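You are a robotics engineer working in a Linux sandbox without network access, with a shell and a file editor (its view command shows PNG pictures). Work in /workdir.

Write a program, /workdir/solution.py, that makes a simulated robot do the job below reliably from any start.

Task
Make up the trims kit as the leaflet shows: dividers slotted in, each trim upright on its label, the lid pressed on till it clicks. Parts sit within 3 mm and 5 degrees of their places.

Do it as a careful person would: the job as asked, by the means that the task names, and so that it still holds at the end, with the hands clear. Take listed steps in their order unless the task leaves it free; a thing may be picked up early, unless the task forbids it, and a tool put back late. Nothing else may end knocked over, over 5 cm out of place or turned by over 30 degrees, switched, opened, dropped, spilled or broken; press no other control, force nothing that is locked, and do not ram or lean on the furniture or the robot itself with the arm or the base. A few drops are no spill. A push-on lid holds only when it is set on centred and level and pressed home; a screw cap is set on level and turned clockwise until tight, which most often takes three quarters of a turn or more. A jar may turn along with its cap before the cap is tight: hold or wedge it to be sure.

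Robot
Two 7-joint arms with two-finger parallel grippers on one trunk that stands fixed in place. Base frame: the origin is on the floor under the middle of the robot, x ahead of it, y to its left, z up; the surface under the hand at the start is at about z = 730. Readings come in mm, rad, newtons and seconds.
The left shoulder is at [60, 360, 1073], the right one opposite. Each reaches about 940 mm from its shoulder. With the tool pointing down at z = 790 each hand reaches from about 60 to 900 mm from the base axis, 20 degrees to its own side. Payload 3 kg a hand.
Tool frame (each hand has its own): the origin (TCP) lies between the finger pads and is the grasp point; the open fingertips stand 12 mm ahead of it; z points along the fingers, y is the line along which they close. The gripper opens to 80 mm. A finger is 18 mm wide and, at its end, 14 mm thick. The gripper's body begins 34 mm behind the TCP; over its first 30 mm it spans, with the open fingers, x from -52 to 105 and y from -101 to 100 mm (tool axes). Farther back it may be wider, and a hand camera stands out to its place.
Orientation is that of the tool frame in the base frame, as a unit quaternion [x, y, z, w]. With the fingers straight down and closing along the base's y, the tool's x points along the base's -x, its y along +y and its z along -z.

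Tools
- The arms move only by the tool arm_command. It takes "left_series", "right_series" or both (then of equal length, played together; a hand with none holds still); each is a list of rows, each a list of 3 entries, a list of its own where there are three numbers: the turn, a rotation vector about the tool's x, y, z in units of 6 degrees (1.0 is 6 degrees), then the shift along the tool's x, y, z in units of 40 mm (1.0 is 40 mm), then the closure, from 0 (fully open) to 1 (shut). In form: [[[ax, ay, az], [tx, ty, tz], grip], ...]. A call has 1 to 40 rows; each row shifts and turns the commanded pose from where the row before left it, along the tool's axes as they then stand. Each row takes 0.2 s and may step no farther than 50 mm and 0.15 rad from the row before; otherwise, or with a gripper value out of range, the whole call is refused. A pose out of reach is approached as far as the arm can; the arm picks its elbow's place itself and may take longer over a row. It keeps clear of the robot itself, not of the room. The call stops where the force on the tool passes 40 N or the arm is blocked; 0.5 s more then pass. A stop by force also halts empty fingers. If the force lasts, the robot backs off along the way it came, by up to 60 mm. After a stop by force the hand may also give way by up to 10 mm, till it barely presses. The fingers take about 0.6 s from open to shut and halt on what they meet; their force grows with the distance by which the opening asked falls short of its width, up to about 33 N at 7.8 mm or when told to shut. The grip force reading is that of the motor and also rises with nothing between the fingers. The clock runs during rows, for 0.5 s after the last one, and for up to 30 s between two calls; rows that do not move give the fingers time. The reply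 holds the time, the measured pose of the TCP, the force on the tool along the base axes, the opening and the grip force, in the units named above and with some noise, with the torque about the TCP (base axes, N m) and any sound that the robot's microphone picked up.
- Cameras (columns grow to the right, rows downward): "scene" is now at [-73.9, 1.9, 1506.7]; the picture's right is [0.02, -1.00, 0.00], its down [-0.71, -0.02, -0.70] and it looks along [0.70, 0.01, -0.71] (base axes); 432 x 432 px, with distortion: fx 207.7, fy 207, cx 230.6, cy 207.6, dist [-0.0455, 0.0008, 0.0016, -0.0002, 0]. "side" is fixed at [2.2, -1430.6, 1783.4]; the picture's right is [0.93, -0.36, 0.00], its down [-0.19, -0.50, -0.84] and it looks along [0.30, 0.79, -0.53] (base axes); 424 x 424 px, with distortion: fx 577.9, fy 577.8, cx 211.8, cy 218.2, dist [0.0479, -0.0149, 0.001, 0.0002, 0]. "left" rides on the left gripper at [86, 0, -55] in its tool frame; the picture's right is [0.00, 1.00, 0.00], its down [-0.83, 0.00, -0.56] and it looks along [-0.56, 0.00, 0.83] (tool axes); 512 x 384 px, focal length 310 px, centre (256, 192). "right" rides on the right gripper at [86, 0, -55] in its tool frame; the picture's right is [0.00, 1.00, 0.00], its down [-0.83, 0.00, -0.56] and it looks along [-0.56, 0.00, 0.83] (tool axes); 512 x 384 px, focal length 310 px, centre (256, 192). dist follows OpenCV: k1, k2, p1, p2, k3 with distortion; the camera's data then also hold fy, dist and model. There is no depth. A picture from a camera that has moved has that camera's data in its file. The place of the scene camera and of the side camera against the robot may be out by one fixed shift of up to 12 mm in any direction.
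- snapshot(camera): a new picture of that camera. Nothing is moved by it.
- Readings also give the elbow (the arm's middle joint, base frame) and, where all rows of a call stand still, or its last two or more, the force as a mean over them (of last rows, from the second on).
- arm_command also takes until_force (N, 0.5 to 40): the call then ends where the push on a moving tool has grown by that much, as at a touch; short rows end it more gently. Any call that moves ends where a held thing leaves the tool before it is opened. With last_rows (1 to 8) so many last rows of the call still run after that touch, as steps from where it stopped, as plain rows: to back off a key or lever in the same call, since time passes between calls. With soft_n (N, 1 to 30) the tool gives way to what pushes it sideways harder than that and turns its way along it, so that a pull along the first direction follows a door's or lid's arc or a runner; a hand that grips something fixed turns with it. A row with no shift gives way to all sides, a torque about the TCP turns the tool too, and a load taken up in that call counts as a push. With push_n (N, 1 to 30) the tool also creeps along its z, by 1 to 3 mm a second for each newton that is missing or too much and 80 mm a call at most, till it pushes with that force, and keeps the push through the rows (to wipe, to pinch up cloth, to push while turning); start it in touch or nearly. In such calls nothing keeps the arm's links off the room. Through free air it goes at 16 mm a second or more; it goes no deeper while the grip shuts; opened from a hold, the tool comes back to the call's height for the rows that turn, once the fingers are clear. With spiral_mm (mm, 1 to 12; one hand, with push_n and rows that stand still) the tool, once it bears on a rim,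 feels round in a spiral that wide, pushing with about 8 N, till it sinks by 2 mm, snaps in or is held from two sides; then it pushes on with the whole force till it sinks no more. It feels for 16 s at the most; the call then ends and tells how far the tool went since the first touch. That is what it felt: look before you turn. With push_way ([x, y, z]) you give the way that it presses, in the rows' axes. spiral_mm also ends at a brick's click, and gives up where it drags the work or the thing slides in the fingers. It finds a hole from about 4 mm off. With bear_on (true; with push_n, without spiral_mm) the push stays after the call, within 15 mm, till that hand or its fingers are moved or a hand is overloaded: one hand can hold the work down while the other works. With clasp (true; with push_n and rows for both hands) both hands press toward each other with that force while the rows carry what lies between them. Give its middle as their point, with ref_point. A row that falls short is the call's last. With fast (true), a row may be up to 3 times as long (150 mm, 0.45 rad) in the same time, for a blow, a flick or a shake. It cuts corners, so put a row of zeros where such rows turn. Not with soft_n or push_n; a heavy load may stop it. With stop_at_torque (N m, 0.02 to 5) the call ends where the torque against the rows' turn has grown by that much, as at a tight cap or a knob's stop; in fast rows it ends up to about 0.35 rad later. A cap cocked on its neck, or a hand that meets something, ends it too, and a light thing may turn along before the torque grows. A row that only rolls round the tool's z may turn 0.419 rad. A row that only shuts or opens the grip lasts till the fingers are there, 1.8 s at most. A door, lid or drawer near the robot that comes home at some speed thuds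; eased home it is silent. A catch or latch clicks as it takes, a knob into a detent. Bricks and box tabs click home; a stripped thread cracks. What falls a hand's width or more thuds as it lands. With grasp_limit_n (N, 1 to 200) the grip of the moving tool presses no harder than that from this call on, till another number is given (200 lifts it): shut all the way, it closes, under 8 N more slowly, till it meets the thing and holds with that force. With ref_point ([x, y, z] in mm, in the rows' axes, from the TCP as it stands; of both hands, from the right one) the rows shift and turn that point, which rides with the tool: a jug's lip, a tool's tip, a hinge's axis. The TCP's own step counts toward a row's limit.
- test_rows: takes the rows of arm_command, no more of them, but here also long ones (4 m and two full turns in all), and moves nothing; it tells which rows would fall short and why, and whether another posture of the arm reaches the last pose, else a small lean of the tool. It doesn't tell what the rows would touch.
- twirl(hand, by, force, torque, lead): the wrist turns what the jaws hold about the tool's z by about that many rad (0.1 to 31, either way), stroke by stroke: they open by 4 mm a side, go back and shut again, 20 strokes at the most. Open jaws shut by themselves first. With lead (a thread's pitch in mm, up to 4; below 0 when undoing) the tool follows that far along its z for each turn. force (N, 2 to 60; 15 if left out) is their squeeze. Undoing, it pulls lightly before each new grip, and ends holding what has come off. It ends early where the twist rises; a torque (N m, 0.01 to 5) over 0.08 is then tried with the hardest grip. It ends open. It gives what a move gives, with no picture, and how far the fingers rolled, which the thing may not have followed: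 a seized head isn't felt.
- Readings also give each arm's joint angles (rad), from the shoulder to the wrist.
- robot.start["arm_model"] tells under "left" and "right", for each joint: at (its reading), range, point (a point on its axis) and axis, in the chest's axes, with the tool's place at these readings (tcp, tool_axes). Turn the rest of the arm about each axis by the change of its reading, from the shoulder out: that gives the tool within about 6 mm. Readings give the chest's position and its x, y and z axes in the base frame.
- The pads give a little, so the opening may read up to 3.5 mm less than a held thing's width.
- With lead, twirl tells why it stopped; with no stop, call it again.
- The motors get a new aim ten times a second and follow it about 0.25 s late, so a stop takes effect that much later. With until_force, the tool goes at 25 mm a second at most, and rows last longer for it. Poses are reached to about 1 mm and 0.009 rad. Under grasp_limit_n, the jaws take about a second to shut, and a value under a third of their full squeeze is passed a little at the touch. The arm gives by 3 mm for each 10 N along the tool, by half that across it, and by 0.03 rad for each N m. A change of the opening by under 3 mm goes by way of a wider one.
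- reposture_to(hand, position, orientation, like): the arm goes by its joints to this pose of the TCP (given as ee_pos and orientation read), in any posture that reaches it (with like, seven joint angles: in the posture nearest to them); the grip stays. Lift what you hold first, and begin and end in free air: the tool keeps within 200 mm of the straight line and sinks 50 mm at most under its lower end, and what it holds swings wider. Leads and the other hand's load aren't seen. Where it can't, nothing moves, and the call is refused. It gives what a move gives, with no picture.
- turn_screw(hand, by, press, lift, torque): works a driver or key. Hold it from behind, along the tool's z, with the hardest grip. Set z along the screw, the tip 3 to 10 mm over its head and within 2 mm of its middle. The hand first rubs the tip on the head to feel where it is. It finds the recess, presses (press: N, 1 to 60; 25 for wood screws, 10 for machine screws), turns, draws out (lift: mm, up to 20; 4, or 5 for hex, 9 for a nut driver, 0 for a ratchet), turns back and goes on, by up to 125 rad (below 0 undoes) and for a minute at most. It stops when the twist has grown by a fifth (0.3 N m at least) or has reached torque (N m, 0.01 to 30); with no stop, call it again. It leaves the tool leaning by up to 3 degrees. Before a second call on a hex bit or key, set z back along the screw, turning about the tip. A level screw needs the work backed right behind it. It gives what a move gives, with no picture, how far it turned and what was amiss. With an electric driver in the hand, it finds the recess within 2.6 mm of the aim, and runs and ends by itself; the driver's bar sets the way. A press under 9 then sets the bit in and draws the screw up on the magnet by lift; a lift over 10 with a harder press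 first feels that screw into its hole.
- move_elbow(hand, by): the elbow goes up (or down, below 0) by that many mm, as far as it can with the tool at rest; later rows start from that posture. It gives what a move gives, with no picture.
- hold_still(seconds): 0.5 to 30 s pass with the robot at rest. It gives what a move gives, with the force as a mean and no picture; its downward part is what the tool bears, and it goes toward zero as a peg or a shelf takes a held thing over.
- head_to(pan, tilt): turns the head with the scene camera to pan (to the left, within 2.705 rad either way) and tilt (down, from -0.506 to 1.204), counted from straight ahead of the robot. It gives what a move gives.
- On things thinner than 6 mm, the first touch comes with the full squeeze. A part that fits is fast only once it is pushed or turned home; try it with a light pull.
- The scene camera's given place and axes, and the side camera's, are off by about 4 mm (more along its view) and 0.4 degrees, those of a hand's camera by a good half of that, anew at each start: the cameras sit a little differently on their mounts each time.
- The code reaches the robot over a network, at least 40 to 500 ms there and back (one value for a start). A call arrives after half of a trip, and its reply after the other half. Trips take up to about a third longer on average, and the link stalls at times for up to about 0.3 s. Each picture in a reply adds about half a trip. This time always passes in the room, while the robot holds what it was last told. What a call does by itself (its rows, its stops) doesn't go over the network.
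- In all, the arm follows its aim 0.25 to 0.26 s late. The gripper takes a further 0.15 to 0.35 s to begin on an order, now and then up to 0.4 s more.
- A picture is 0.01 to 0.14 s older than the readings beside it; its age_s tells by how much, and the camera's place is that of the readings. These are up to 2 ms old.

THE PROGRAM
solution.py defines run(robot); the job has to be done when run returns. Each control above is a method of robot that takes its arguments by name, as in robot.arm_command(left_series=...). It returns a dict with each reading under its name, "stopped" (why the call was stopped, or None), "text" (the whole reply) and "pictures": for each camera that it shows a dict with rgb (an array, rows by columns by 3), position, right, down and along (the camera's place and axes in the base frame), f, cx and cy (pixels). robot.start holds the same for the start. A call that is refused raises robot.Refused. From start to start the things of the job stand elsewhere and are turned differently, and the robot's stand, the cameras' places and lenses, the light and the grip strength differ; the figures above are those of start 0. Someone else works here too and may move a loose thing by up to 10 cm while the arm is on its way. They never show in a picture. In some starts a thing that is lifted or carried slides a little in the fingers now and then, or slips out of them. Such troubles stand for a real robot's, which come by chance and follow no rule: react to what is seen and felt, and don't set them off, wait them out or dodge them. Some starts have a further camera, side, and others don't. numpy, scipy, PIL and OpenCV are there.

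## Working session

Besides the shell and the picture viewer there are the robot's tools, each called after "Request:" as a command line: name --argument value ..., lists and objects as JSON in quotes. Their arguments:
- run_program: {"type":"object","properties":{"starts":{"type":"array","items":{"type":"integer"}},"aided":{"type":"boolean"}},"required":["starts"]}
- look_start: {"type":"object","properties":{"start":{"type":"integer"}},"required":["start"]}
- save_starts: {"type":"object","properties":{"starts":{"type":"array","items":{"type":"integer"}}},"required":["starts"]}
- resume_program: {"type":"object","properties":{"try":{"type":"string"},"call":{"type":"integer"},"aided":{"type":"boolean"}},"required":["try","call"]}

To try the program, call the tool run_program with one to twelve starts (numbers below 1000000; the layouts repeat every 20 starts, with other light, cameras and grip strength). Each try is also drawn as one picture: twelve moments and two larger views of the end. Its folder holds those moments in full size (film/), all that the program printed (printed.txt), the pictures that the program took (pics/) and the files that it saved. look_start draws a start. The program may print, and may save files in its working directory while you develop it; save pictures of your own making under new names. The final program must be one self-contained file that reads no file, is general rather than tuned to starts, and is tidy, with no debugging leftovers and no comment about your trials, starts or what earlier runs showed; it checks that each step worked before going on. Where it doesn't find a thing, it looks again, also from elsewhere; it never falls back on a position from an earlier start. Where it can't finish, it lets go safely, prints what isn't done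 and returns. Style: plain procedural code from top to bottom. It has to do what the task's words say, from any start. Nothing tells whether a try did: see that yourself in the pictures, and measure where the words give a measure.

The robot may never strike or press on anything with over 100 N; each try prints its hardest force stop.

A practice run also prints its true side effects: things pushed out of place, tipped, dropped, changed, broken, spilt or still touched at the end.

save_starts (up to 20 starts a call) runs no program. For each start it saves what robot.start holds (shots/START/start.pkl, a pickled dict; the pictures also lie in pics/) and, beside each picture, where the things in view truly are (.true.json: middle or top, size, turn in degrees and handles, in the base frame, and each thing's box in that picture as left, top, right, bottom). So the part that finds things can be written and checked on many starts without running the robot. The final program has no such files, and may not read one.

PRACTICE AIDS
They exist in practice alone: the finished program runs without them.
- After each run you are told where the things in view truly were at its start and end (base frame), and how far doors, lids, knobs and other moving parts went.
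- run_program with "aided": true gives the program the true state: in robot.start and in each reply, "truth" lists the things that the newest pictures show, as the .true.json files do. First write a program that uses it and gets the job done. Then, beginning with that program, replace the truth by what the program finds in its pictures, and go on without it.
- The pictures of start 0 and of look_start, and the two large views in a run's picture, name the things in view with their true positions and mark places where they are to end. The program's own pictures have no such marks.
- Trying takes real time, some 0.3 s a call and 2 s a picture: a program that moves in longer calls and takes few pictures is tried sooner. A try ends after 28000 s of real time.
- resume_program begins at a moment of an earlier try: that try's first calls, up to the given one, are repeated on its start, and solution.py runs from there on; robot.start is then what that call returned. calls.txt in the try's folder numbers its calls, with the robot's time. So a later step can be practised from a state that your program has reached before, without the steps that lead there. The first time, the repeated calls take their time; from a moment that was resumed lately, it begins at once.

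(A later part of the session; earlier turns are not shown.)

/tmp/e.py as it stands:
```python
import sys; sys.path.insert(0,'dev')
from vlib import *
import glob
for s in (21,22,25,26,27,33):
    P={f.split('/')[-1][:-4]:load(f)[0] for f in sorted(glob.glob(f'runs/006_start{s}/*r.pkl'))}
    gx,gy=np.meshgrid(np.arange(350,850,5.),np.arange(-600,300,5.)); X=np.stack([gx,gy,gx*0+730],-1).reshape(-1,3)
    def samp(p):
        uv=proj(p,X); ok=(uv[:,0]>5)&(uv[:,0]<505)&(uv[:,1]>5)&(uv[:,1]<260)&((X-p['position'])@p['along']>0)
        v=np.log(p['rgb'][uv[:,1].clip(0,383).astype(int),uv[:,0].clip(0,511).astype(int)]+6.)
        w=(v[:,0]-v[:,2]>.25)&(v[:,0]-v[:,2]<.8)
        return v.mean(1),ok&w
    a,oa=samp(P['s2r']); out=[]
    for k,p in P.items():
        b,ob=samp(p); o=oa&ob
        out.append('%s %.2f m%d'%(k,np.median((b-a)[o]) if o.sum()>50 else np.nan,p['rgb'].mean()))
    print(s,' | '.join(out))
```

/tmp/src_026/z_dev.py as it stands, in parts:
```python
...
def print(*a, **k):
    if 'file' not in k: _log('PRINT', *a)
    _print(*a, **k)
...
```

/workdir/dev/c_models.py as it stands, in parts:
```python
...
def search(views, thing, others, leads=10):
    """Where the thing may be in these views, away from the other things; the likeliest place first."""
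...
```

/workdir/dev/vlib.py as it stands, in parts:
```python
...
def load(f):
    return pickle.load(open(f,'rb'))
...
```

View /workdir/v/m1.png

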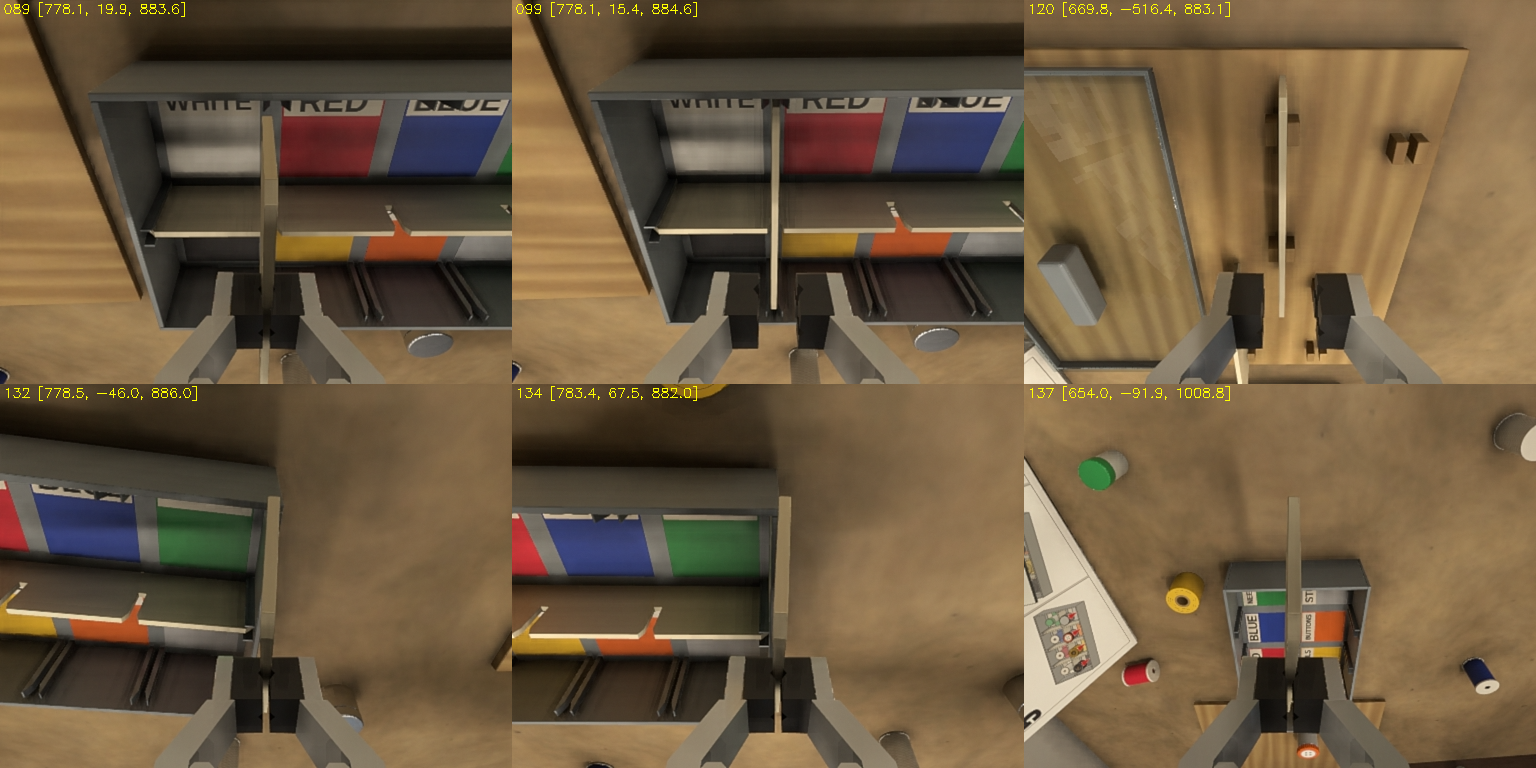

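```bash
cd /workdir; cat dev/slips.py; cat dev/vlib.py; cat dev/harness.py; cat dev/x9.py; sed -n 60,96p src/3_models.py; grep -h "inhand" runs/0[3-4]*/log.txt | grep -v SEEN | grep TRUE | awk '{print $NF}' | sort -n | uniq -c
```

```text
import glob,re,os,sys
for d in sorted(glob.glob('/workdir/runs/0*')):
    if os.path.basename(d)<(sys.argv[1] if len(sys.argv)>1 else '0') or not os.path.exists(d+'/log.txt'): continue
    L=open(d+'/log.txt').read().split('\n')
    held=0; out=[]; last=None; slid=[]
    for i,l in enumerate(L):
        m=re.match(r'\s*(\d+)\s+held (.*?)\s+(ENDWISE )?([\d.]+) \[(.*?)\]',l)
        if m: held+=1; last=(int(m.group(1)),m.group(2),m.group(5).split()[-1])
        if 'slipped out' in l and last and not any('EMULATED' in x for x in L[i-3:i]):
            r=[re.search(r'row (\d+)',x) for x in L[i-3:i] if 'left the tool' in x]
            out.append('#%d %s z%s +%ds r%s'%(held,last[1].split()[-1],last[2],int(l.split()[0])-last[0],r[0].group(1) if r and r[0] else '?'))
        m=re.search(r'inhand.*TRUE \[(.*?)\]',l)
        if m:
            v=[float(x) for x in m.group(1).split()]
            if max(map(abs,v))>2.5: slid.append('#%d:%.0f'%(held,max(v,key=abs)))
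    if held>=8: print(os.path.basename(d),held,'OUT' if out else '',out or '',slid or '')
import numpy as np, cv2, pickle
def load(f):
    return pickle.load(open(f,'rb'))
def proj(p,X):
    d=np.asarray(X,float)-p['position']
    x=d@p['right'];y=d@p['down'];z=d@p['along']
    return np.stack([p['cx']+p['f']*x/z,p['cy']+p['f']*y/z],-1)
def back(p,uv,z):
    uv=np.asarray(uv,float)
    d=p['along']+((uv[...,0:1]-p['cx'])*p['right']+(uv[...,1:2]-p['cy'])*p['down'])/p['f']
    return p['position']+d*((z-p['position'][2])/d[...,2:3])
def rect(p,o,ex,ey,w,h,s,off=0.0):
    a=(np.arange(int(w*s))+.5)/s-w/2;b=(np.arange(int(h*s))+.5)/s-h/2
    X=np.array(o)+a[None,:,None]*np.array(ex)+b[:,None,None]*np.array(ey)
    uv=(proj(p,X)-off).astype(np.float32)
    return cv2.remap(p['rgb'],uv[...,0],uv[...,1],cv2.INTER_CUBIC)
def grid(im,w,h,s,step=10):
    im=im.copy()
    for v in np.arange(-(w//2//step)*step,w/2,step):
        x=int((v+w/2)*s); im[::4,x]=(0,255,255); cv2.putText(im,str(int(v)),(x,12),0,.35,(255,255,255),1)
    for v in np.arange(-(h//2//step)*step,h/2,step):
        y=int((v+h/2)*s); im[y,::4]=(0,255,255); cv2.putText(im,str(int(v)),(0,y),0,.35,(255,255,255),1)
    return im


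# ================= resume harness
def _view(job, run, n):
    d = pickle.load(open(f'/workdir/runs/{run}/v{n:03d}.pkl', 'rb'))
    rgb = cv2.imdecode(d['jpg'], 1)
    return prepare(job, aim_view(job, SimpleNamespace(hand=d['hand'], rgb=rgb, focal=d['focal'], centre=(np.array(rgb.shape[1::-1]) - 1) / 2, tool=d['tool'], gap=d['gap'], n=n)))
def _rebuild(robot, run, n, busy=None):
    job = new_job(robot)
    d = pickle.load(open(f'/workdir/runs/{run}/v{n:03d}.pkl', 'rb'))
    job.mount, job.wood = d['mount'], d['wood']
    job.survey = [_view(job, run, k) for k in range(1, 13)]
    for t, (name, p, R, home) in zip(job.things, d['things']): t.p, t.R, t.home = p, R, home
    job.case.shape = case_shape([one.slot for one in job.dividers if one.home])
    job.busy = busy or d['hand']
    for h in HANDS: job.grip[h] = float(np.clip(1 - gap_of(job, h) / 80, 0, 1))
    if d['load']:
        h, name, p, R = d['load'][:4]
        t = [t for t in job.things if t.name == name and not t.home][0]
        job.grip[h] = 1.0
        Rt = t.R @ R.T
        job.load = SimpleNamespace(hand=h, thing=t, p=p, R=R, width=t.width, plan=option(t.p - Rt @ p, Rt, t.width + 16, hand=h, direct=True))
    return job
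def _state(job, hand, *names):
    v = photograph(job, hand)
    for name in names:
        key = {'case': 'trims case', 'lid': 'trims case lid'}.get(name, name)
        for t in _D.truth['now']:
            if key == t['name'] or (name != 'case' and key in t['name']): _log('STATE', v.n, name, t['centre'], 'tilt', t['tilt'], 'yaw', t['yaw'])
    return v
def _drop(job):
    L, job.load = job.load, None
    set_gap(job, L.hand, 70)
    here = tool(job, L.hand)[0]
    shift(job, L.hand, 30 * Z)
    set_gap(job, L.hand, 0)
    L.thing.p, L.thing.lost = np.r_[here[:2] + (20, -25), TABLE + L.thing.half[2]], True
    L.thing.rests = L.thing.rests_after_fall
_SLIP = SimpleNamespace(row=None)
_play = play
def play(job, paths, **options):
    """Emulated slip: the fingers open a little in one row of the next long carry."""
    L = job.load
    if L and _SLIP.row is not None and not options and len(paths.get(L.hand, ())) > 8:
        poses = paths[L.hand]
        k = min(_SLIP.row, len(poses) - 1); _SLIP.row = None
        rows = rows_for(job, L.hand, poses[:k + 3])
        for row in rows[k:]: row[2] = 1 - (L.width + 6) / 80
        job.reply = job.robot.arm_command(**{L.hand + '_series': rows})
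        job.reply = job.robot.arm_command(**{L.hand + '_series': [[[0, 0, 0], [0, 0, 0], 1 - (L.width + 12) / 80]] * 3})
        job.reply = job.robot.arm_command(**{L.hand + '_series': [[[0, 0, 0], [0, 0, 0], 1.0]] * 4})
        _log('EMULATED SLIP row', k, 'of', len(poses), tool(job, L.hand)[0])
        check_load(job)
        raise RuntimeError('emulated slip failed')
    return _play(job, paths, **options)
_RNG = SimpleNamespace(r=None, done=[])
_pick = pick_up
def pick_up(job, thing, grasps):
    if not any(thing is t for t in _RNG.done):
        _RNG.done.append(thing)
        _SLIP.row = int(_RNG.r.integers(4, 16 if thing is job.lid else 13))
    return _pick(job, thing, grasps)
def run(robot):
    job = new_job(robot)
    _RNG.r = np.random.default_rng(int(abs(robot.start['left_force'][0] * 1000 + robot.start['left_ee_pos'][0] * 10)))
    check_cameras(job)
    take_stock(job)
    if see_through(job, slot_divider, job.dividers[:1]) and see_through(job, slot_divider, job.dividers[1:]):
        _log('LID', persist(job, press_lid_on, job.lid))
    else:
        _log('FAILED')
    withdraw(job)
_print = lambda *a, **k: k and __builtins__['print'](*a, **k) if isinstance(__builtins__, dict) else k and __builtins__.print(*a, **k)
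    return new_thing(name, (radius, radius, top), shape, rests, rests_after_fall=rests + [(180, top)] * (make in ("tube", "pot")),
                     seeds=2500, two_ended=two_ended, groove=groove, colour=colour, cell=cell, in_cell=in_cell, width=2 * radius,
                     opaque=[cylinder(radius + 2, top + 2)])


def case_shape(slots):
    """The case as it looks with dividers in these slots."""
    edges = outline(-125, 125, -69, 69, 26) + outline(-122.1, 122.1, -66.1, 66.1, 26)
    edges += outline(-125, 125, -69, 69, -26, -Z, 12)
    spots = [(mark[0], Z, "case") for mark in outline(-123.5, 123.5, -67.5, 67.5, 26, pitch=25)]
    for _, _, colour, column, row in KIT:
        x, y = (column - 1.5) * 61.05, row * 33.85
        edges += outline(x - 24.9, x + 24.9, y - 25.65, y + 25.65, -19.6, pitch=16 if slots else 8)
        spots += [((x + a, y + b, -19.6), Z, colour) for a in (-15, 15) for b in (-17, 0)]
    for x, yaw in slots:
        along, across = (118 * X, Y) if yaw == 0 else (62 * Y, X)
        ends = [np.array([x, 0, 20]) + side * along for side in (1, -1)]
        edges += [mark for side in (1.6, -1.6) for mark in edge(ends[0] + side * across, ends[1] + side * across, pitch=9)]
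        spots += [(mark[0], Z, "cream") for mark in edge(*ends, pitch=20)]
    return model(edges, spots)


def divider_sides(half_length, notches, notched_edge):
    """A divider as it looks from any side, for when it has been dropped."""
    edges, spots = [], []
    for face in (Y, -Y):
        for side in (1, -1):
            corner = 1.5 * face + side * np.array([half_length, 0, 20])
            edges += edge(corner - side * 4 * X, corner - side * (2 * half_length - 4) * X, (face, side * Z), half_length / 9)
            edges += edge(corner - side * 4 * Z, corner - side * 36 * Z, (face, side * X), 3.5)
            edges += [mark for x in notches for mark in
                      edge(*(1.5 * face + (x + 1.8 * side, 0, z * notched_edge) for z in (2, 16)), (face, face), 3)]
        spots += [(1.5 * face + (x, 0, z), face, "cream") for x in np.linspace(6 - half_length, half_length - 6, 10) for z in (-14, 0, 14)]
    return model(edges, spots)


def divider_thing(name, half_length, notches, slot):
    420 0
     80 1
     19 2
     17 3
     11 4
      1 5
      3 6
      1 7
      1 9
      2 10
      4 12
     13 26
      2 33
      1 63
      1 70
      1 72
      1 80
      3 87
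      4 88
      5 89
     28 90
      6 91
      1 98
      3 99
      1 100
      6 101
      1 102
      1 109
      1 111
```

```bash
cd /workdir; cat > dev/heldlist.py <<'E'
import glob,re,os,pickle,numpy as np
np.set_printoptions(suppress=True,precision=1)
out=[]
for d in sorted(glob.glob('/workdir/runs/0*')):
    if not os.path.exists(d+'/log.txt'): continue
    for l in open(d+'/log.txt'):
        m=re.search(r'inhand (\d+)',l)
        if not m or 'SEEN' in l: continue
        f=d+'/v%03d.pkl'%int(m.group(1))
        if not os.path.exists(f): continue
        D=pickle.load(open(f,'rb'))
        if not D.get('load'): continue
        t=re.search(r'TRUE \[(.*?)\] tilt (\d+)',l)
        out.append(dict(f=f,name=D['load'][1],p=D['load'][2],R=D['load'][3],gap=D['gap'],true=t and np.array([float(x) for x in t.group(1).split()]),tilt=t and int(t.group(2))))
pickle.dump(out,open('/workdir/dev/held.pkl','wb'))
print(len(out))
import collections
print(collections.Counter((o['name'],o['true'] is not None) for o in out))
for o in out:
    if o['true'] is not None and (np.abs(o['true']).max()>2.5 or o['tilt']>2) and o['gap']<20 and o['tilt']!=26: print(o['f'][14:],o['name'],o['p'],o['gap'],o['true'],o['tilt'])
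g=np.array([o['gap'] for o in out if 'divider' in o['name'] and o['gap']<10]); print(np.unique(g,return_counts=True))
E
python3 dev/heldlist.py
```

```text
916
Counter({('short divider', True): 564, ('long divider', True): 225, ('lid', True): 125, ('long divider', False): 2})
012_start0/v026.pkl short divider [-12.9  -0.   15.3] 2.2 [ 0.2 -0.4  3.4] 3
012_start7/v022.pkl short divider [-14.2   0.   15.3] 2.5 [ 0.3 -0.1  3.4] 3
014_start10/v022.pkl long divider [ 0.2  0.  14.5] 2.5 [ 6.1  0.6 -0.5] 4
014_start10/v024.pkl long divider [ 0.3  0.  14.7] 2.0 [ 7.6 -0.2  3.8] 4
014_start10/v026.pkl long divider [-0.  -0.  14.9] 2.5 [5.  0.  3.2] 3
014_start10/v028.pkl long divider [ 0.9  0.  15.1] 2.5 [ 4.4 -0.1  4.1] 2
014_start12/v020.pkl long divider [ 0.4 -0.  15.3] 2.6 [-0.4  0.5  4.6] 0
014_start14/v026.pkl short divider [-13.1  -0.   15.1] 2.5 [0.3 0.2 3.9] 3
018_start10/v001.pkl long divider [ 5.8  0.  15.6] 2.7 [-5.4 -0.4 -1. ] 0
018_start10/v003.pkl long divider [-0.3  0.  15. ] 2.1 [-13.2   0.2  13.7] 5
018_start10/v007.pkl long divider [-0.3  0.  15. ] 2.0 [-13.4  -0.2  14.1] 4
018_start10/v012.pkl long divider [ 0.7  0.  14.9] 2.3 [ 59.5 339.2  76.8] 92
018_start10/v014.pkl long divider [ 0.7  0.  14.9] 2.3 [  63.4 -117.5   76.7] 92
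018_start10/v019.pkl short divider [-19.6   0.   14.7] 2.5 [ 6.2  0.3 -0.1] 0
019_start10/v001.pkl long divider [ 5.8  0.  15.6] 2.7 [-5.6 -0.3 -0.6] 0
019_start10/v004.pkl short divider [-19.7   0.   15. ] 2.3 [6.2 0.  4. ] 3
020_start10/v001.pkl long divider [-9.2  0.  15.6] 2.7 [ 8.8 -0.  -1. ] 0
020_start10/v002.pkl long divider [-5.2  0.  15.6] 2.7 [ 5.5  0.3 -0.1] 0
020_start10/v006.pkl short divider [-6.1  0.  15.2] 2.0 [-6.9 -0.1  3.1] 3
020_start10/v007.pkl short divider [-10.1   0.   15.2] 2.0 [-2.2 -0.1  3.2] 2
020_start10/v011.pkl short divider [-19.8  -0.   14.9] 2.4 [ 6.6 -0.1 -0.1] 0
020_start10/v012.pkl short divider [-15.8  -0.   14.9] 2.4 [ 2.9 -0.1 -0.5] 0
020_start10/v015.pkl short divider [-3.6  0.  15.1] 2.2 [-8.4  0.6  0.8] 0
020_start10/v016.pkl short divider [-7.6  0.  15.1] 2.2 [-4.9 -0.1  0.7] 0
020_start10/v018.pkl short divider [-15.6   0.   15.1] 2.2 [3.1 0.2 0.7] 0
021_start4/v010.pkl lid [ 0.1  0.  11.2] 15.5 [-2.9 -0.2  3.4] 0
021_start4/v022.pkl lid [-0.6  0.  11.5] 15.7 [-2.2 -0.2  4.1] 0
021_start4/v027.pkl lid [ 4.4  0.  11.2] 15.9 [-3.3 -0.4 -0.5] 1
022_start16/v021.pkl long divider [ 4.4  0.  14.6] 2.5 [-3.4 -0.   0.8] 0
022_start17/v025.pkl short divider [-10.   -0.   15.7] 2.3 [-3.8 -0.1  0.1] 1
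022_start17/v064.pkl lid [-0.  -0.  11.9] 15.7 [-2.6  0.1  2.8] 2
022_start19/v076.pkl lid [ 1.1  0.  12.4] 15.5 [-2.2 -0.6  2.8] 3
022_start32/v024.pkl short divider [-9.9  0.  15.3] 2.2 [-5.1  0.4  0.2] 0
022_start32/v025.pkl short divider [-5.9  0.  15.3] 2.2 [-8.8  0.   0.6] 0
022_start32/v026.pkl short divider [-9.9  0.  15.3] 2.2 [-4.3 -0.4 -0.4] 0
022_start32/v027.pkl short divider [-5.9  0.  15.3] 2.2 [-8.2 -0.7  3.5] 1
022_start32/v028.pkl short divider [-9.9  0.  15.3] 2.2 [-4.2  0.2  3.5] 2
022_start34/v024.pkl long divider [-3.9 -0.  15. ] 2.5 [ 3.7 -0.4  0.3] 0
022_start53/v062.pkl lid [ 0.5  0.  12. ] 15.6 [-2.6  0.3  3. ] 2
024_start32/v004.pkl short divider [-18.7  -0.   15.1] 2.1 [6.4 0.2 0.4] 0
024_start32/v021.pkl short divider [-7.7  0.  14.9] 2.0 [-6.1  0.3  0.3] 0
024_start32/v022.pkl short divider [-3.7  0.  15. ] 2.0 [-10.5  -0.3   0.1] 0
024_start32/v023.pkl short divider [-7.7  0.  14.9] 2.0 [-5.9 -0.3 -0.1] 0
024_start32/v024.pkl short divider [-3.7  0.  15. ] 2.0 [-10.3  -0.3   0.3] 0
024_start32/v025.pkl short divider [-7.7  0.  14.9] 2.0 [-5.6  0.   0.4] 0
024_start32/v026.pkl short divider [-3.7  0.  15. ] 2.0 [-9.7 -0.2  0.3] 0
025_start32/v001.pkl short divider [-7.9  0.  15.3] 2.2 [-5.2 -0.6  0.2] 0
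025_start32/v006.pkl short divider [-18.9  -0.   14.7] 2.2 [ 6.3 -0.1  0.1] 0
025_start32/v023.pkl short divider [-17.9  -0.   14.6] 2.2 [5.2 0.3 4.7] 4
025_start32/v025.pkl short divider [-13.9   0.   14.7] 2.2 [ 1.6 -0.5  4.8] 4
025_start32/v027.pkl short divider [-9.9  0.  14.7] 2.2 [-2.2  0.1  4.7] 5
026_start40/v024.pkl short divider [-13.4   0.   14.5] 2.4 [-0.1 -0.2  6. ] 5
026_start40/v027.pkl short divider [-12.5  -0.   15.2] 2.6 [ 0.3 -0.   3.4] 3
026_start41/v022.pkl long divider [ 1. -0. 15.] 2.6 [-0.5  0.2  2.7] 1
026_start41/v027.pkl short divider [-13.2  -0.   15.5] 2.3 [0.9 0.6 2.9] 3
026_start41/v032.pkl short divider [-12.5   0.   14.5] 2.4 [ 0.7 -0.5  4.2] 3
026_start41/v034.pkl short divider [-9.2 -0.  14.5] 2.4 [-3.   0.3  4.1] 3
026_start42/v020.pkl long divider [-0.1 -0.  15.6] 2.9 [-60.6  -0.7  -0.2] 0
026_start42/v029.pkl short divider [-14.3   0.   14.5] 2.3 [2.1 0.2 6.9] 5
026_start43/v070.pkl lid [-0.1  0.  11.8] 15.6 [-0.4 -0.1  6.6] 0
027_start4/v014.pkl lid [ 6.4  0.  11.3] 15.6 [-6.3 -0.6  0.7] 0
027_start4/v015.pkl lid [ 6.4  0.  11.3] 15.6 [-6.1  0.3 -1.4] 2
027_start4/v016.pkl lid [ 6.4  0.  11.3] 15.8 [-5.4  0.2 -2.7] 2
028_start49/v056.pkl lid [ 0.3  0.  14.6] 16.0 [-0.7  0.1  0.7] 3
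028_start54/v036.pkl long divider [-0.8 -0.  15.6] 2.5 [-61.3  -0.3  -0. ] 0
028_start56/v059.pkl lid [ 0.2 -0.  12.4] 16.1 [0.1 0.2 5.6] 0
029_start58/v026.pkl short divider [-13.4   0.   15.1] 2.4 [ 2.3 -0.1  3.6] 3
030_start10/v014.pkl long divider [-0.9  0.  15.3] 2.4 [ 1.3 -0.3  5.3] 0
030_start4/v014.pkl long divider [ 0.2 -0.  14.8] 2.8 [-2.6 -0.2 -0.2] 0
032_start5/v020.pkl long divider [ 0.1 -0.  14.5] 2.8 [65.7  0.4 12. ] 1
032_start8/v028.pkl short divider [25.6 -0.  14.9] 2.3 [5.5 0.2 2.1] 1
033_start0/v033.pkl short divider [-13.6  -0.   15. ] 2.6 [-8.7  1.6 27.6] 33
033_start0/v034.pkl short divider [-13.6  -0.   15. ] 2.6 [-9.   2.  27.1] 33
033_start0/v078.pkl short divider [-13.2   0.   15.4] 2.0 [ 2.2  0.4 13.3] 9
033_start0/v079.pkl short divider [-13.2   0.   15.4] 2.0 [ 3.   0.  14.6] 12
033_start0/v081.pkl short divider [-13.2   0.   15.4] 2.0 [ 2.6  0.5 14. ] 12
033_start0/v082.pkl short divider [-13.2   0.   15.4] 2.0 [ 3.1  0.3 14.6] 12
033_start0/v084.pkl short divider [-13.9  -0.   15.4] 2.0 [ 3.5 -0.2 14.8] 12
033_start10/v023.pkl long divider [-26.4  -0.   14.7] 2.2 [1.  0.2 9.1] 7
034_start17/v045.pkl short divider [26.7 -0.  17.5] 2.3 [-0.4 -0.2 -2.9] 0
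035_start65/v069.pkl lid [-0.4  0.  15.2] 15.5 [0.2 0.5 0.1] 3
035_start67/v061.pkl lid [-0.1  0.  10.9] 15.6 [0.2 0.  6.3] 0
035_start68/v026.pkl short divider [-13.1   0.   15.1] 2.0 [1.  0.1 4.3] 4
036_start69/v024.pkl short divider [-13.3   0.   15.2] 2.1 [ 1.4 -0.5  2.9] 2
036_start69/v063.pkl lid [ 0.2  0.  14.8] 16.0 [-1.   1.   1.1] 4
036_start73/v024.pkl short divider [-12.6  -0.   14.9] 2.2 [ 0.6 -0.2  2.8] 2
036_start74/v070.pkl lid [-0.  0. 11.] 15.7 [-4.   0.4  5.2] 2
036_start74/v071.pkl lid [-0.  0. 11.] 15.5 [-2.9  0.3  4.8] 2
036_start74/v072.pkl lid [-0.  0. 11.] 15.5 [-3.4  0.4  4.1] 3
036_start77/v059.pkl lid [ 0.2 -0.  12.3] 15.7 [0.2 0.3 6.9] 0
038_start84/v023.pkl long divider [26.7  0.  14.3] 2.3 [-0.4 -0.5  5.1] 3
038_start84/v025.pkl long divider [25.7 -0.  14.3] 2.3 [ 1.2 -0.6  4. ] 4
038_start90/v020.pkl long divider [-0.4 -0.  15.7] 2.6 [ 0.5 -0.2  3.5] 0
038_start93/v024.pkl short divider [-12.9   0.   14.8] 2.4 [ 0.9 -0.2  5.2] 3
039_start101/v022.pkl short divider [-13.3  -0.   15. ] 2.1 [0.5 0.7 4.1] 3
039_start102/v025.pkl short divider [-13.7  -0.   14. ] 2.0 [ 0.9 -0.6  9.8] 3
039_start102/v115.pkl lid [ 6.   0.  13.6] 15.4 [-4.1 -0.2  4.6] 0
039_start102/v116.pkl lid [ 6.   0.  13.6] 15.4 [-3.5  0.2  4.9] 2
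039_start102/v117.pkl lid [ 6.   0.  13.6] 15.4 [-3.9  0.1  4.4] 2
039_start105/v105.pkl lid [-0.1  0.  14. ] 15.7 [0.2 0.4 5.8] 0
041_start122/v078.pkl lid [ 6.2 -0.  14.8] 15.4 [ 2.  -0.2  4.4] 1
041_start123/v077.pkl lid [ 1.3  0.  10.8] 15.6 [ 0.5 -0.1  7.6] 0
041_start129/v055.pkl lid [ 0.7  0.  14.4] 15.8 [-0.6  0.2  0. ] 3
042_start130/v022.pkl short divider [-13.4  -0.   14.5] 2.1 [0.  0.  3.1] 2
042_start133/v026.pkl short divider [-12.8  -0.   15. ] 2.6 [-0.4 -0.2  3. ] 3
042_start134/v060.pkl lid [ 0.4 -0.  10.8] 15.4 [ 0.1 -0.6  7.2] 0
044_start141/v023.pkl long divider [-13.7   0.   20.9] 1.6 [-0.1 -0.1  5.7] 0
044_start141/v026.pkl short divider [-13.6  -0.   15.2] 2.2 [0.7 0.1 6.5] 6
044_start141/v028.pkl short divider [-13.6  -0.   15.2] 2.2 [ 0.8 -0.1  7. ] 6
044_start141/v031.pkl short divider [-13.9   0.   15.4] 2.5 [1.3 0.4 3.9] 4
044_start147/v020.pkl long divider [-1. -0. 16.] 2.6 [-0.   0.4  5.6] 0
044_start149/v054.pkl lid [ 0.4  0.  14.9] 15.7 [1.  0.3 0.1] 3
044_start153/v020.pkl long divider [-0.3 -0.  15.4] 2.6 [0.5 0.1 3.1] 0
044_start156/v024.pkl short divider [-14.2  -0.   15. ] 1.7 [1.6 0.2 4.2] 4
044_start159/v022.pkl long divider [-0.3 -0.  14.8] 2.5 [-0.3 -0.1  4. ] 0
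044_start159/v025.pkl short divider [-13.7   0.   15.2] 2.2 [0.5 0.1 5.7] 4
044_start161/v022.pkl short divider [-13.1   0.   14.9] 2.2 [-1.  -0.1  3.3] 3
044_start161/v025.pkl short divider [-13.2  -0.   15.1] 2.4 [0.8 0.3 5.6] 5
044_start162/v033.pkl short divider [-12.7  -0.   15.3] 2.3 [-0.  -0.3  3.5] 3
044_start162/v083.pkl lid [ 5.8 -0.  14.1] 15.6 [-4.1 -0.4  7.7] 3
044_start162/v084.pkl lid [ 5.8 -0.  14.1] 15.6 [-3.3  0.5  8.1] 2
044_start162/v085.pkl lid [ 5.8 -0.  14.1] 15.6 [-2.8  0.3  7.7] 2
044_start165/v070.pkl lid [-0.1  0.  15.4] 15.4 [0.3 0.9 0.2] 3
045_start164/v046.pkl lid [-0.3  0.  11.4] 15.6 [-2.8 -0.7  5.5] 0
046_start157/v023.pkl long divider [26.4 -0.  15. ] 2.1 [-0.9 -0.2  4.9] 4
046_start157/v025.pkl long divider [27.3 -0.  15. ] 2.1 [-1.5 -0.   4. ] 4
046_start169/v045.pkl lid [ 1.2  0.  16.2] 15.5 [ 0.2  0.1 -0.3] 3
047_start141/v041.pkl short divider [-27.   -0.   15.3] 2.1 [2.6 0.3 2.6] 4
047_start151/v058.pkl short divider [28.9  0.  15.9] 2.3 [-0.6 -0.6  3.5] 4
047_start170/v045.pkl lid [-1.  -0.  11.6] 15.6 [-1.5  0.5  2.7] 2
047_start175/v056.pkl short divider [24.3 -0.  14.9] 2.2 [ 4.9 -0.1 -0.4] 1
047_start175/v060.pkl short divider [30.8 -0.  14.9] 2.2 [-2.7  0.3 -0. ] 1
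047_start175/v067.pkl short divider [18.2 -0.  14.7] 2.3 [-4.9  0.4  0.4] 0
047_start175/v071.pkl short divider [19.2 -0.  14.7] 2.3 [-6.6  0.4  0.4] 1
047_start176/v053.pkl short divider [27.8  0.  15.5] 2.5 [-3.7 -0.3 -9.3] 10
048_start176/v002.pkl short divider [27.8  0.  15.5] 2.6 [-4.5 -0.3 -9.5] 10
049_start185/v069.pkl lid [ 0.2  0.  14.8] 15.8 [ 0.1  0.3 -0.2] 3
049_start186/v026.pkl short divider [-13.5   0.   14.9] 2.3 [-0.3 -0.4  2.7] 3
049_start194/v028.pkl short divider [-13.5  -0.   15.8] 2.0 [ 1.5 -0.3  6. ] 6
049_start194/v031.pkl short divider [-13.4  -0.   15.1] 2.3 [-0.1 -0.   3.6] 4
049_start197/v022.pkl short divider [-13.4   0.   15. ] 2.5 [ 1.2 -0.1  4.3] 3
049_start197/v027.pkl short divider [-13.3  -0.   14.9] 2.6 [0.8 0.5 2.7] 2
(array([1.6, 1.7, 1.9, 2. , 2.1, 2.2, 2.3, 2.4, 2.5, 2.6, 2.7, 2.8, 2.9,
       3. , 3.1]), array([  1,   1,   7,  35,  47, 100, 105, 113, 118,  98,  44,  24,  11,
         2,   1]))
```

```bash
cd /workdir; cat dev/xlib.py | head -40; cat > dev/heldcrop.py <<'E'
import pickle,cv2,numpy as np,sys
fs=sys.argv[1:]
ims=[]
for f in fs:
    if f.endswith('png'): im=cv2.imread('/workdir/runs/'+f)
    else: im=cv2.imdecode(pickle.load(open('/workdir/runs/'+f+'.pkl','rb'))['jpg'],1)[...,::-1]
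    c=cv2.resize(im[:,232:280],None,fx=2.6,fy=2.6,interpolation=cv2.INTER_CUBIC).copy()
    cv2.putText(c,f.replace('_start','s').replace('pics/',''),(2,12),0,0.35,(0,255,255),1)
    ims.append(c)
cv2.imwrite('/workdir/v/m1.png',np.hstack(ims))
E
python3 dev/heldcrop.py 050_start201/pics/089_right.png 050_start201/pics/132_right.png 033_start0/v033 033_start0/v079 049_start194/v028 044_start141/v026 047_start176/v053 039_start102/v025 044_start147/v020 018_start10/v003 033_start10/v023 046_start157/v023
```

```text
import numpy as np, cv2, pickle, time
from scipy.spatial.transform import Rotation as Rot

class S: pass
def init(robot):
    S.robot=robot; S.r=robot.start; S.grip={'left':0.0,'right':0.0}; S.n=0
def pose(h):
    return np.array(S.r[h+'_ee_pos'],float), Rot.from_quat(S.r[h+'_orientation']).as_matrix()
def down(yaw=0,pitch=0,roll=0):
    return Rot.from_euler('z',yaw,degrees=True).as_matrix()@Rot.from_euler('y',-pitch,degrees=True).as_matrix()@Rot.from_euler('x',roll,degrees=True).as_matrix()@np.diag([-1.,1,-1])
def rows_to(p0,R0,p1,R1,g,step=35,ang=0.13):
    rv=Rot.from_matrix(R0.T@R1).as_rotvec()
    n=int(max(1,np.ceil(np.linalg.norm(p1-p0)/step),np.ceil(np.linalg.norm(rv)/ang)))
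    out=[];R=R0
    for i in range(n):
        out.append([list(np.degrees(rv/n)/6),list(R.T@(p1-p0)/n/40),g])
        R=R@Rot.from_rotvec(rv/n).as_matrix()
    return out
def cmd(h,rows,**k):
    for i in range(0,len(rows),40):
        S.r=S.robot.arm_command(**{h+'_series':rows[i:i+40]},**k)
    return S.r
def move(h,p,R=None,g=None,step=35,**k):
    p0,R0=pose(h)
    if R is None:R=R0
    if g is not None:S.grip[h]=g
    r=cmd(h,rows_to(p0,R0,np.array(p,float),R,S.grip[h],step),**k)
    p1,R1=pose(h)
    print('move',h,np.round(p,1),'err',np.round(p1-p,2),np.round(Rot.from_matrix(R1@R.T).as_rotvec(degrees=True),2),'t',r['t'],r['stopped'],'F',r[h+'_force'],'gap',r[h+'_finger_gap'],list(r.get('pictures',{})))
    return r
def snap(h,name):
    r=S.robot.snapshot(camera=h)
    p=r['pictures'][h]
    cv2.imwrite(name+'.png',p['rgb'][:,:,::-1])
    pickle.dump((p,{k:v for k,v in r.items() if k!='pictures'}),open(name+'.pkl','wb'))
    return r
```

View /workdir/v/m1.png

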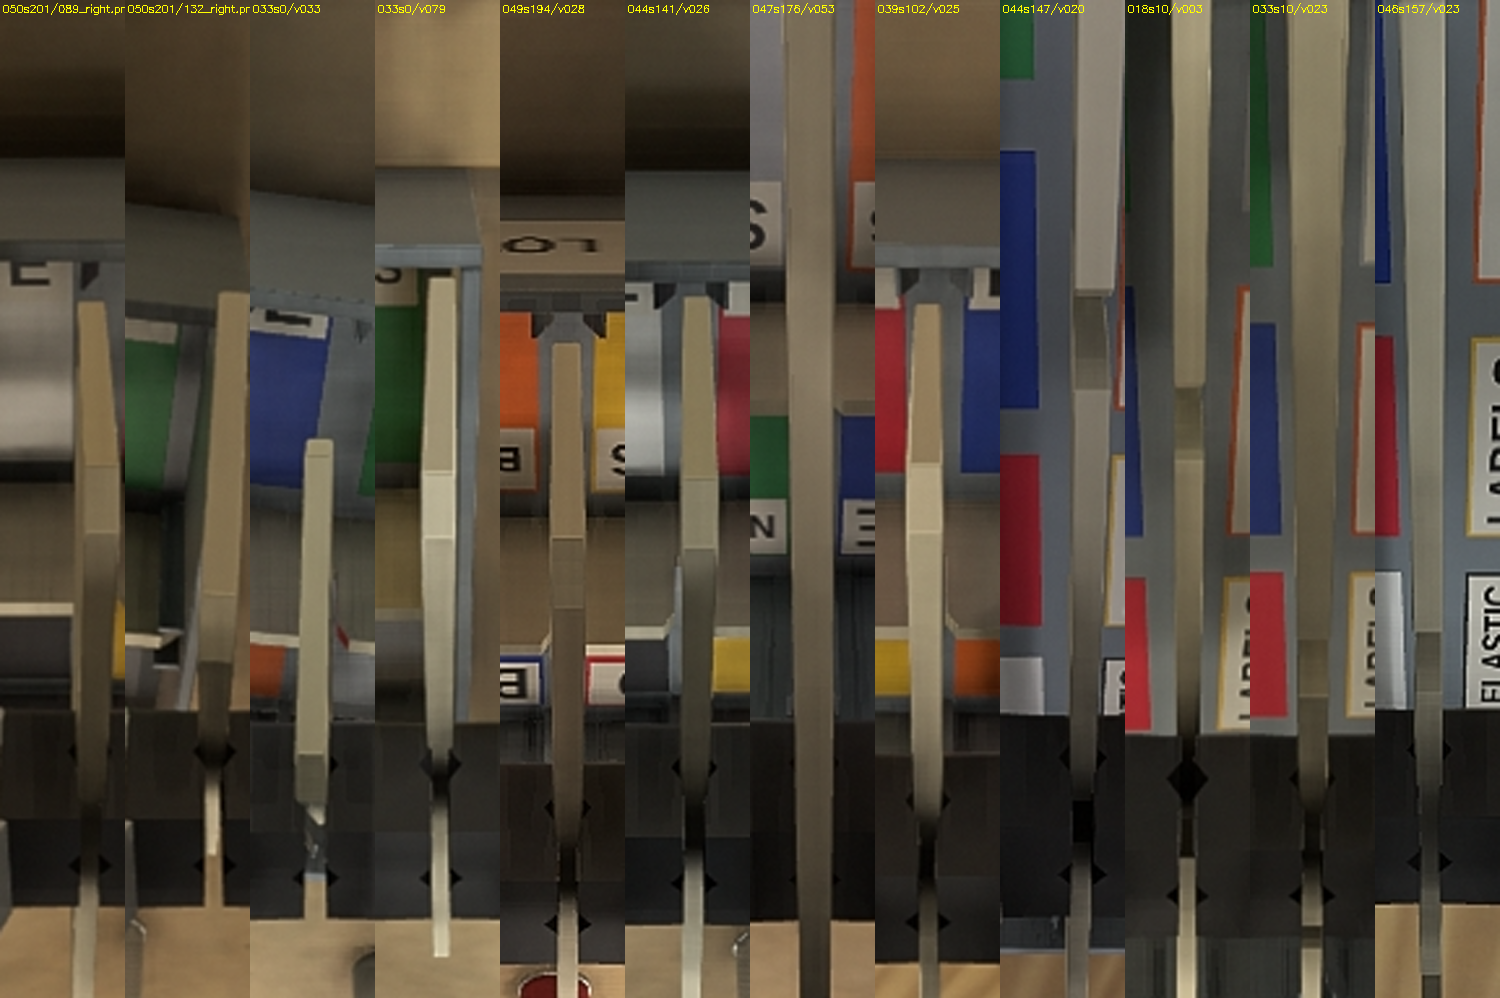

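```bash
cd /workdir; grep -n -A22 "inhand 33 " runs/033_start0/log.txt | cut -c1-200; echo ......;  grep -n -A48 "inhand 78 " runs/033_start0/log.txt | cut -c1-170 | grep -v REPLY
```

```text
73:  315   inhand 33 TRUE [-8.7  1.6 27.6] tilt 33
74-  315   see case [33] True [696.4  76.8 756. ] tilt 0 yaw -110.4 ['e0.61 t0.51 s0.52', 'e0.35 t0.22 s0.32 x'] ERR [-0.6 -0.2  0. ] tilt 0 yaw -111.0
75-  317   inhand 34 TRUE [-9.   2.  27.1] tilt 33
76-  317   see case [34] True [717.3 130.4 756. ] tilt 0 yaw -118.0 ['e0.61 t0.51 s0.52', 'e0.33 t0.29 s0.17 x'] ERR [-0.7  0.4  0. ] tilt 0 yaw -118.0
77-  317   PUT_BACK cpu 71 wall 421
78-  323    JOINTS right [-0.384, 0.463, 0.335, 2.171, -0.278, 0.534, -1.412] short [ 1.2  0.1 10.7]
79-  323    stop right [623.4, -380.9, 828.1] [-2.7, 1.6, 7.4] gap 2.1
80-  324    let go [ 623.4 -380.9  828.1] gap 2.1 -> 17.0 [-2.7, 1.6, 7.4]
81-  328  PRINT the case has got out of reach; trying again
82-  328  SLOT_DIVIDER short divider cpu 71 wall 437
83-  328   SLIDE_CASE cpu 71 wall 437
84-  328    plan 24 ('right', array([643.6, 135.5, 789. ]), 'lean 0 gap 18 cost 9', '', '', '')
85-  333    see case [35] False [717.3 130.4 756. ] tilt 0 yaw -118.0 ['e0.35 t0.08 s0.35 x', 'e0.02 t0.06 s0.52 x'] ERR [ 39.3 399.4   0. ] tilt 0 yaw -158.0
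86-  333    FIND_AGAIN  case cpu 72 wall 444
87-  342     see case [36] False [717.3 130.4 756. ] tilt 0 yaw -118.0 ['e0.28 t0.25 s0.41 x', 'e0.23 t0.26 s0.41 x'] ERR [ 39.3 399.4   0. ] tilt 0 yaw -158.0
88-  346     see case [37] False [717.3 130.4 756. ] tilt 0 yaw -118.0 ['e0.32 t0.25 s0.23 x', 'e0.22 t0.22 s0.49 x'] ERR [ 39.3 399.4   0. ] tilt 0 yaw -158.0
89-  354     see case [38] True [ 650.7 -340.4  756. ] tilt 0 yaw -67.9 ['e0.42 t0.30 s0.19', 'e0.12 t0.13 s0.35 x'] ERR [-27.3 -71.4   0. ] tilt 0 yaw -158.0
90-  360    plan 24 ('right', array([ 727.7, -442.5,  789. ]), 'lean 0 gap 18 cost 16', '', '', '')
91-  363    see case [39] False [ 650.7 -340.4  756. ] tilt 0 yaw -67.9 ['e0.17 t0.23 s0.13 x', 'e0.04 t0.06 s0.36 x'] ERR [-27.3 -71.4   0. ] tilt 0 yaw -158.0
92-  363    FIND_AGAIN  case cpu 74 wall 474
93-  366     see case [40] False [ 650.7 -340.4  756. ] tilt 0 yaw -67.9 ['e0.14 t0.21 s0.40 x'] ERR [-27.3 -71.4   0. ] tilt 0 yaw -158.0
94-  370     see case [41] False [ 650.7 -340.4  756. ] tilt 0 yaw -67.9 ['e0.16 t0.12 s0.46 x'] ERR [-27.3 -71.4   0. ] tilt 0 yaw -158.0
95-  378     see case [42] False [ 650.7 -340.4  756. ] tilt 0 yaw -67.9 [] ERR [-27.3 -71.4   0. ] tilt 0 yaw -158.0
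......
123:  503   inhand 78 TRUE [ 2.2  0.4 13.3] tilt 9
124-  503   see case [78] True [ 543.3 -322.2  756. ] tilt 0 yaw 21.9 ['e0.46 t0.26 s0.35'] ERR [-109.7  -43.2    0. ] tilt 0 yaw -158.0
125-  507   inhand 79 TRUE [ 3.   0.  14.6] tilt 12
126-  507   see case [79] False [ 543.3 -322.2  756. ] tilt 0 yaw 21.9 ['e0.30 t0.15 s0.26 x', 'e0.21 t0.17 s0.64 x'] ERR [-109.7  -43.2    0. ] tilt 0 yaw -158.0
127-  507   FIND_AGAIN  case cpu 93 wall 694
128-  512    see case [80] True [ 626.2 -289.8  756. ] tilt 0 yaw -158.1 ['e0.42 t0.25 s0.55', 'e0.27 t0.17 s0.68 x'] ERR [-26.8 -10.8   0. ] tilt 0 yaw -158.0
129-  516   inhand 81 TRUE [ 2.6  0.5 14. ] tilt 12
130-  516   see case [81] True [ 653.2 -278.9  756. ] tilt 0 yaw -158.2 ['e0.57 t0.43 s0.64', 'e0.51 t0.41 s0.15'] ERR [0.2 0.1 0. ] tilt 0 yaw -158.0
131-  518   inhand 82 TRUE [ 3.1  0.3 14.6] tilt 12
132-  518   see case [82] True [ 652.9 -279.4  756. ] tilt 0 yaw -158.3 ['e0.60 t0.44 s0.65'] ERR [-0.1 -0.4  0. ] tilt 0 yaw -158.0
133-  523   stop right [656.2, -286.1, 815.6] [-0.9, 0.2, 0.5] gap 2.0
134-  525   stop right [656.5, -286.4, 815.6] [-0.2, 0.8, 0.0] gap 2.0
135-  528   see case [83] True [ 652.1 -277.4  756. ] tilt 0 yaw -158.0 ['e0.79 t0.53 s0.70'] ERR [0.1 0.6 0. ] tilt 0 yaw -158.0
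136-  528  PRINT the short divider caught on the case; trying again
137-  528  SLOT_DIVIDER short divider cpu 95 wall 731
138-  529   inhand 84 TRUE [ 3.5 -0.2 14.8] tilt 12
139-  529   see case [84] True [ 652.2 -277.7  756. ] tilt 0 yaw -158.0 ['e0.55 t0.46 s0.65'] ERR [0.2 0.3 0. ] tilt 0 yaw -158.0
140-  535   stop right [656.5, -286.2, 814.7] [-0.8, 0.3, -0.2] gap 2.0
141-  536   stop right [657.0, -286.7, 814.8] [-0.2, 0.6, 0.4] gap 2.0
142-  540   see case [85] True [ 652.1 -277.7  756. ] tilt 0 yaw -158.1 ['e0.72 t0.54 s0.70'] ERR [0.1 0.3 0. ] tilt 0 yaw -158.0
143-  540  PRINT the short divider caught on the case; trying again
144-  540  PUT_BACK cpu 95 wall 751
145-  546   stop right [644.9, -419.5, 818.5] [0.4, -0.4, 0.0] gap 1.9
146-  548   let go [ 644.9 -419.5  818.5] gap 1.9 -> 17.0 [0.4, -0.4, 0.0]
147-  551  FAILED 2
148-  554  REPOSTURE right [-0.459, -0.311, 0.044, 2.697, 0.019, 0.752, -0.435] None
149-  556  RESULT BAD [(889.4, 0, 'needle tube'), (844.0, 0, 'white spool'), (717.7, 0, 'red spool')] tilt 90
```

```bash
cd /workdir; cat dev/flips.py | head -30; cat dev/e.py
```

```text
import glob,re
for f in sorted(glob.glob('runs/0[2-9]*/log.txt')):
    ys=[]
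    for l in open(f):
        m=re.match(r'\s*(\d+)\s+see case (\[.*?\]) True .*? yaw (-?[\d.]+) ',l)
        if m: ys.append((m.group(1),m.group(2),float(m.group(3))))
    fl=[(b[0],b[1]) for a,b in zip(ys,ys[1:]) if abs((a[2]-b[2]+180)%360-180)>90]
    if fl: print(f,fl)
"""Offline helpers on the real program's code."""
import sys, pickle, glob, importlib.util, numpy as np, cv2
from types import SimpleNamespace
src = ''.join(open(f).read() for f in sorted(glob.glob('/workdir/src/[1-9]_*.py')))
exec(src, globals())
np.set_printoptions(suppress=True, precision=1, linewidth=200)
def load(run, n, hide_load=True):
    d = pickle.load(open(f'/workdir/runs/{run}/v{n:03d}.pkl', 'rb'))
    job = new_job(SimpleNamespace(start={}))
    job.mount, job.wood = d['mount'], d['wood']
    if not job.wood or n <= 18:
        last = pickle.load(open(sorted(glob.glob(f'/workdir/runs/{run}/v*.pkl'))[-1], 'rb'))
        job.mount, job.wood = last['mount'], last['wood']
    for t, (name, p, R, home) in zip(job.things, d['things']): t.p, t.R, t.home = p, R, home
    job.case.shape = case_shape([one.slot for one in job.dividers if one.home])
    if d['load']:
        h, name, p, R = d['load'][:4]
        cands = [t for t in job.things if t.name == name and not t.home]
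        job.load = SimpleNamespace(hand=h, thing=cands[0], p=p, R=R)
    rgb = cv2.imdecode(d['jpg'], 1)
    v = aim_view(job, SimpleNamespace(hand=d['hand'], rgb=rgb, focal=d['focal'], centre=(np.array(rgb.shape[1::-1]) - 1) / 2, tool=d['tool'], gap=d['gap'], n=n, truth=d['truth']))
    return job, prepare(job, v, None if hide_load or not job.load else job.load.thing)
def thing(job, name): return next(t for t in job.things if t.name == name)
def truth(v, name):
    key = {'case': 'trims case', 'lid': 'trims case lid'}.get(name, name)
    return [t for t in v.truth if key == t['name'] or (name != 'case' and key in t['name'])]
def draw(v, items, scale=2, crop=None):
    im = cv2.resize(v.rgb, None, fx=scale, fy=scale, interpolation=cv2.INTER_CUBIC)
    for shape, p, R, col in items:
        if shape.turned:
            e = R.T @ (v.eye - p); R = R @ rotation(Z * np.arctan2(e[1], e[0]))
        e = R.T @ (v.eye - p); n = shape.count
        face = np.maximum(*(((e - shape.points[:n]) * f[:n]).sum(1) for f in shape.faces)) > 0
        for u in pixels(v, p + shape.points[:n][face] @ R.T):
            cv2.circle(im, tuple(int(x) for x in np.clip((u + 0.5) * scale - 0.5, -999, 9999).round()), 1, col, -1)
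    if crop is not None: x0, y0, x1, y1 = (int(c * scale) for c in crop); im = im[max(y0,0):y1, max(x0,0):x1]
    return im
def sheet(ims, cols=2, out='/workdir/v/m1.png'):
    h = max(i.shape[0] for i in ims); w = max(i.shape[1] for i in ims)
    rows = (len(ims) + cols - 1) // cols
    S = np.zeros((rows * h, cols * w, 3), np.uint8)
    for k, i in enumerate(ims): S[k // cols * h:k // cols * h + i.shape[0], k % cols * w:k % cols * w + i.shape[1]] = i
    cv2.imwrite(out, S[..., ::-1])
if __name__ == '__main__':
    run = sys.argv[1]; ns = [int(a) for a in sys.argv[2:]]
    ims = []
    for n in ns:
        d = pickle.load(open(f'/workdir/runs/{run}/v{n:03d}.pkl', 'rb')); im = cv2.imdecode(d['jpg'], 1).copy()
        if len(ns) <= 2: im = cv2.resize(im, None, fx=1.5, fy=1.5, interpolation=cv2.INTER_CUBIC)
        cv2.putText(im, str(n), (4, 16), 0, 0.6, (255, 255, 0), 2); ims.append(im)
    sheet(ims, 2 if len(ims) <= 4 else 3)
```

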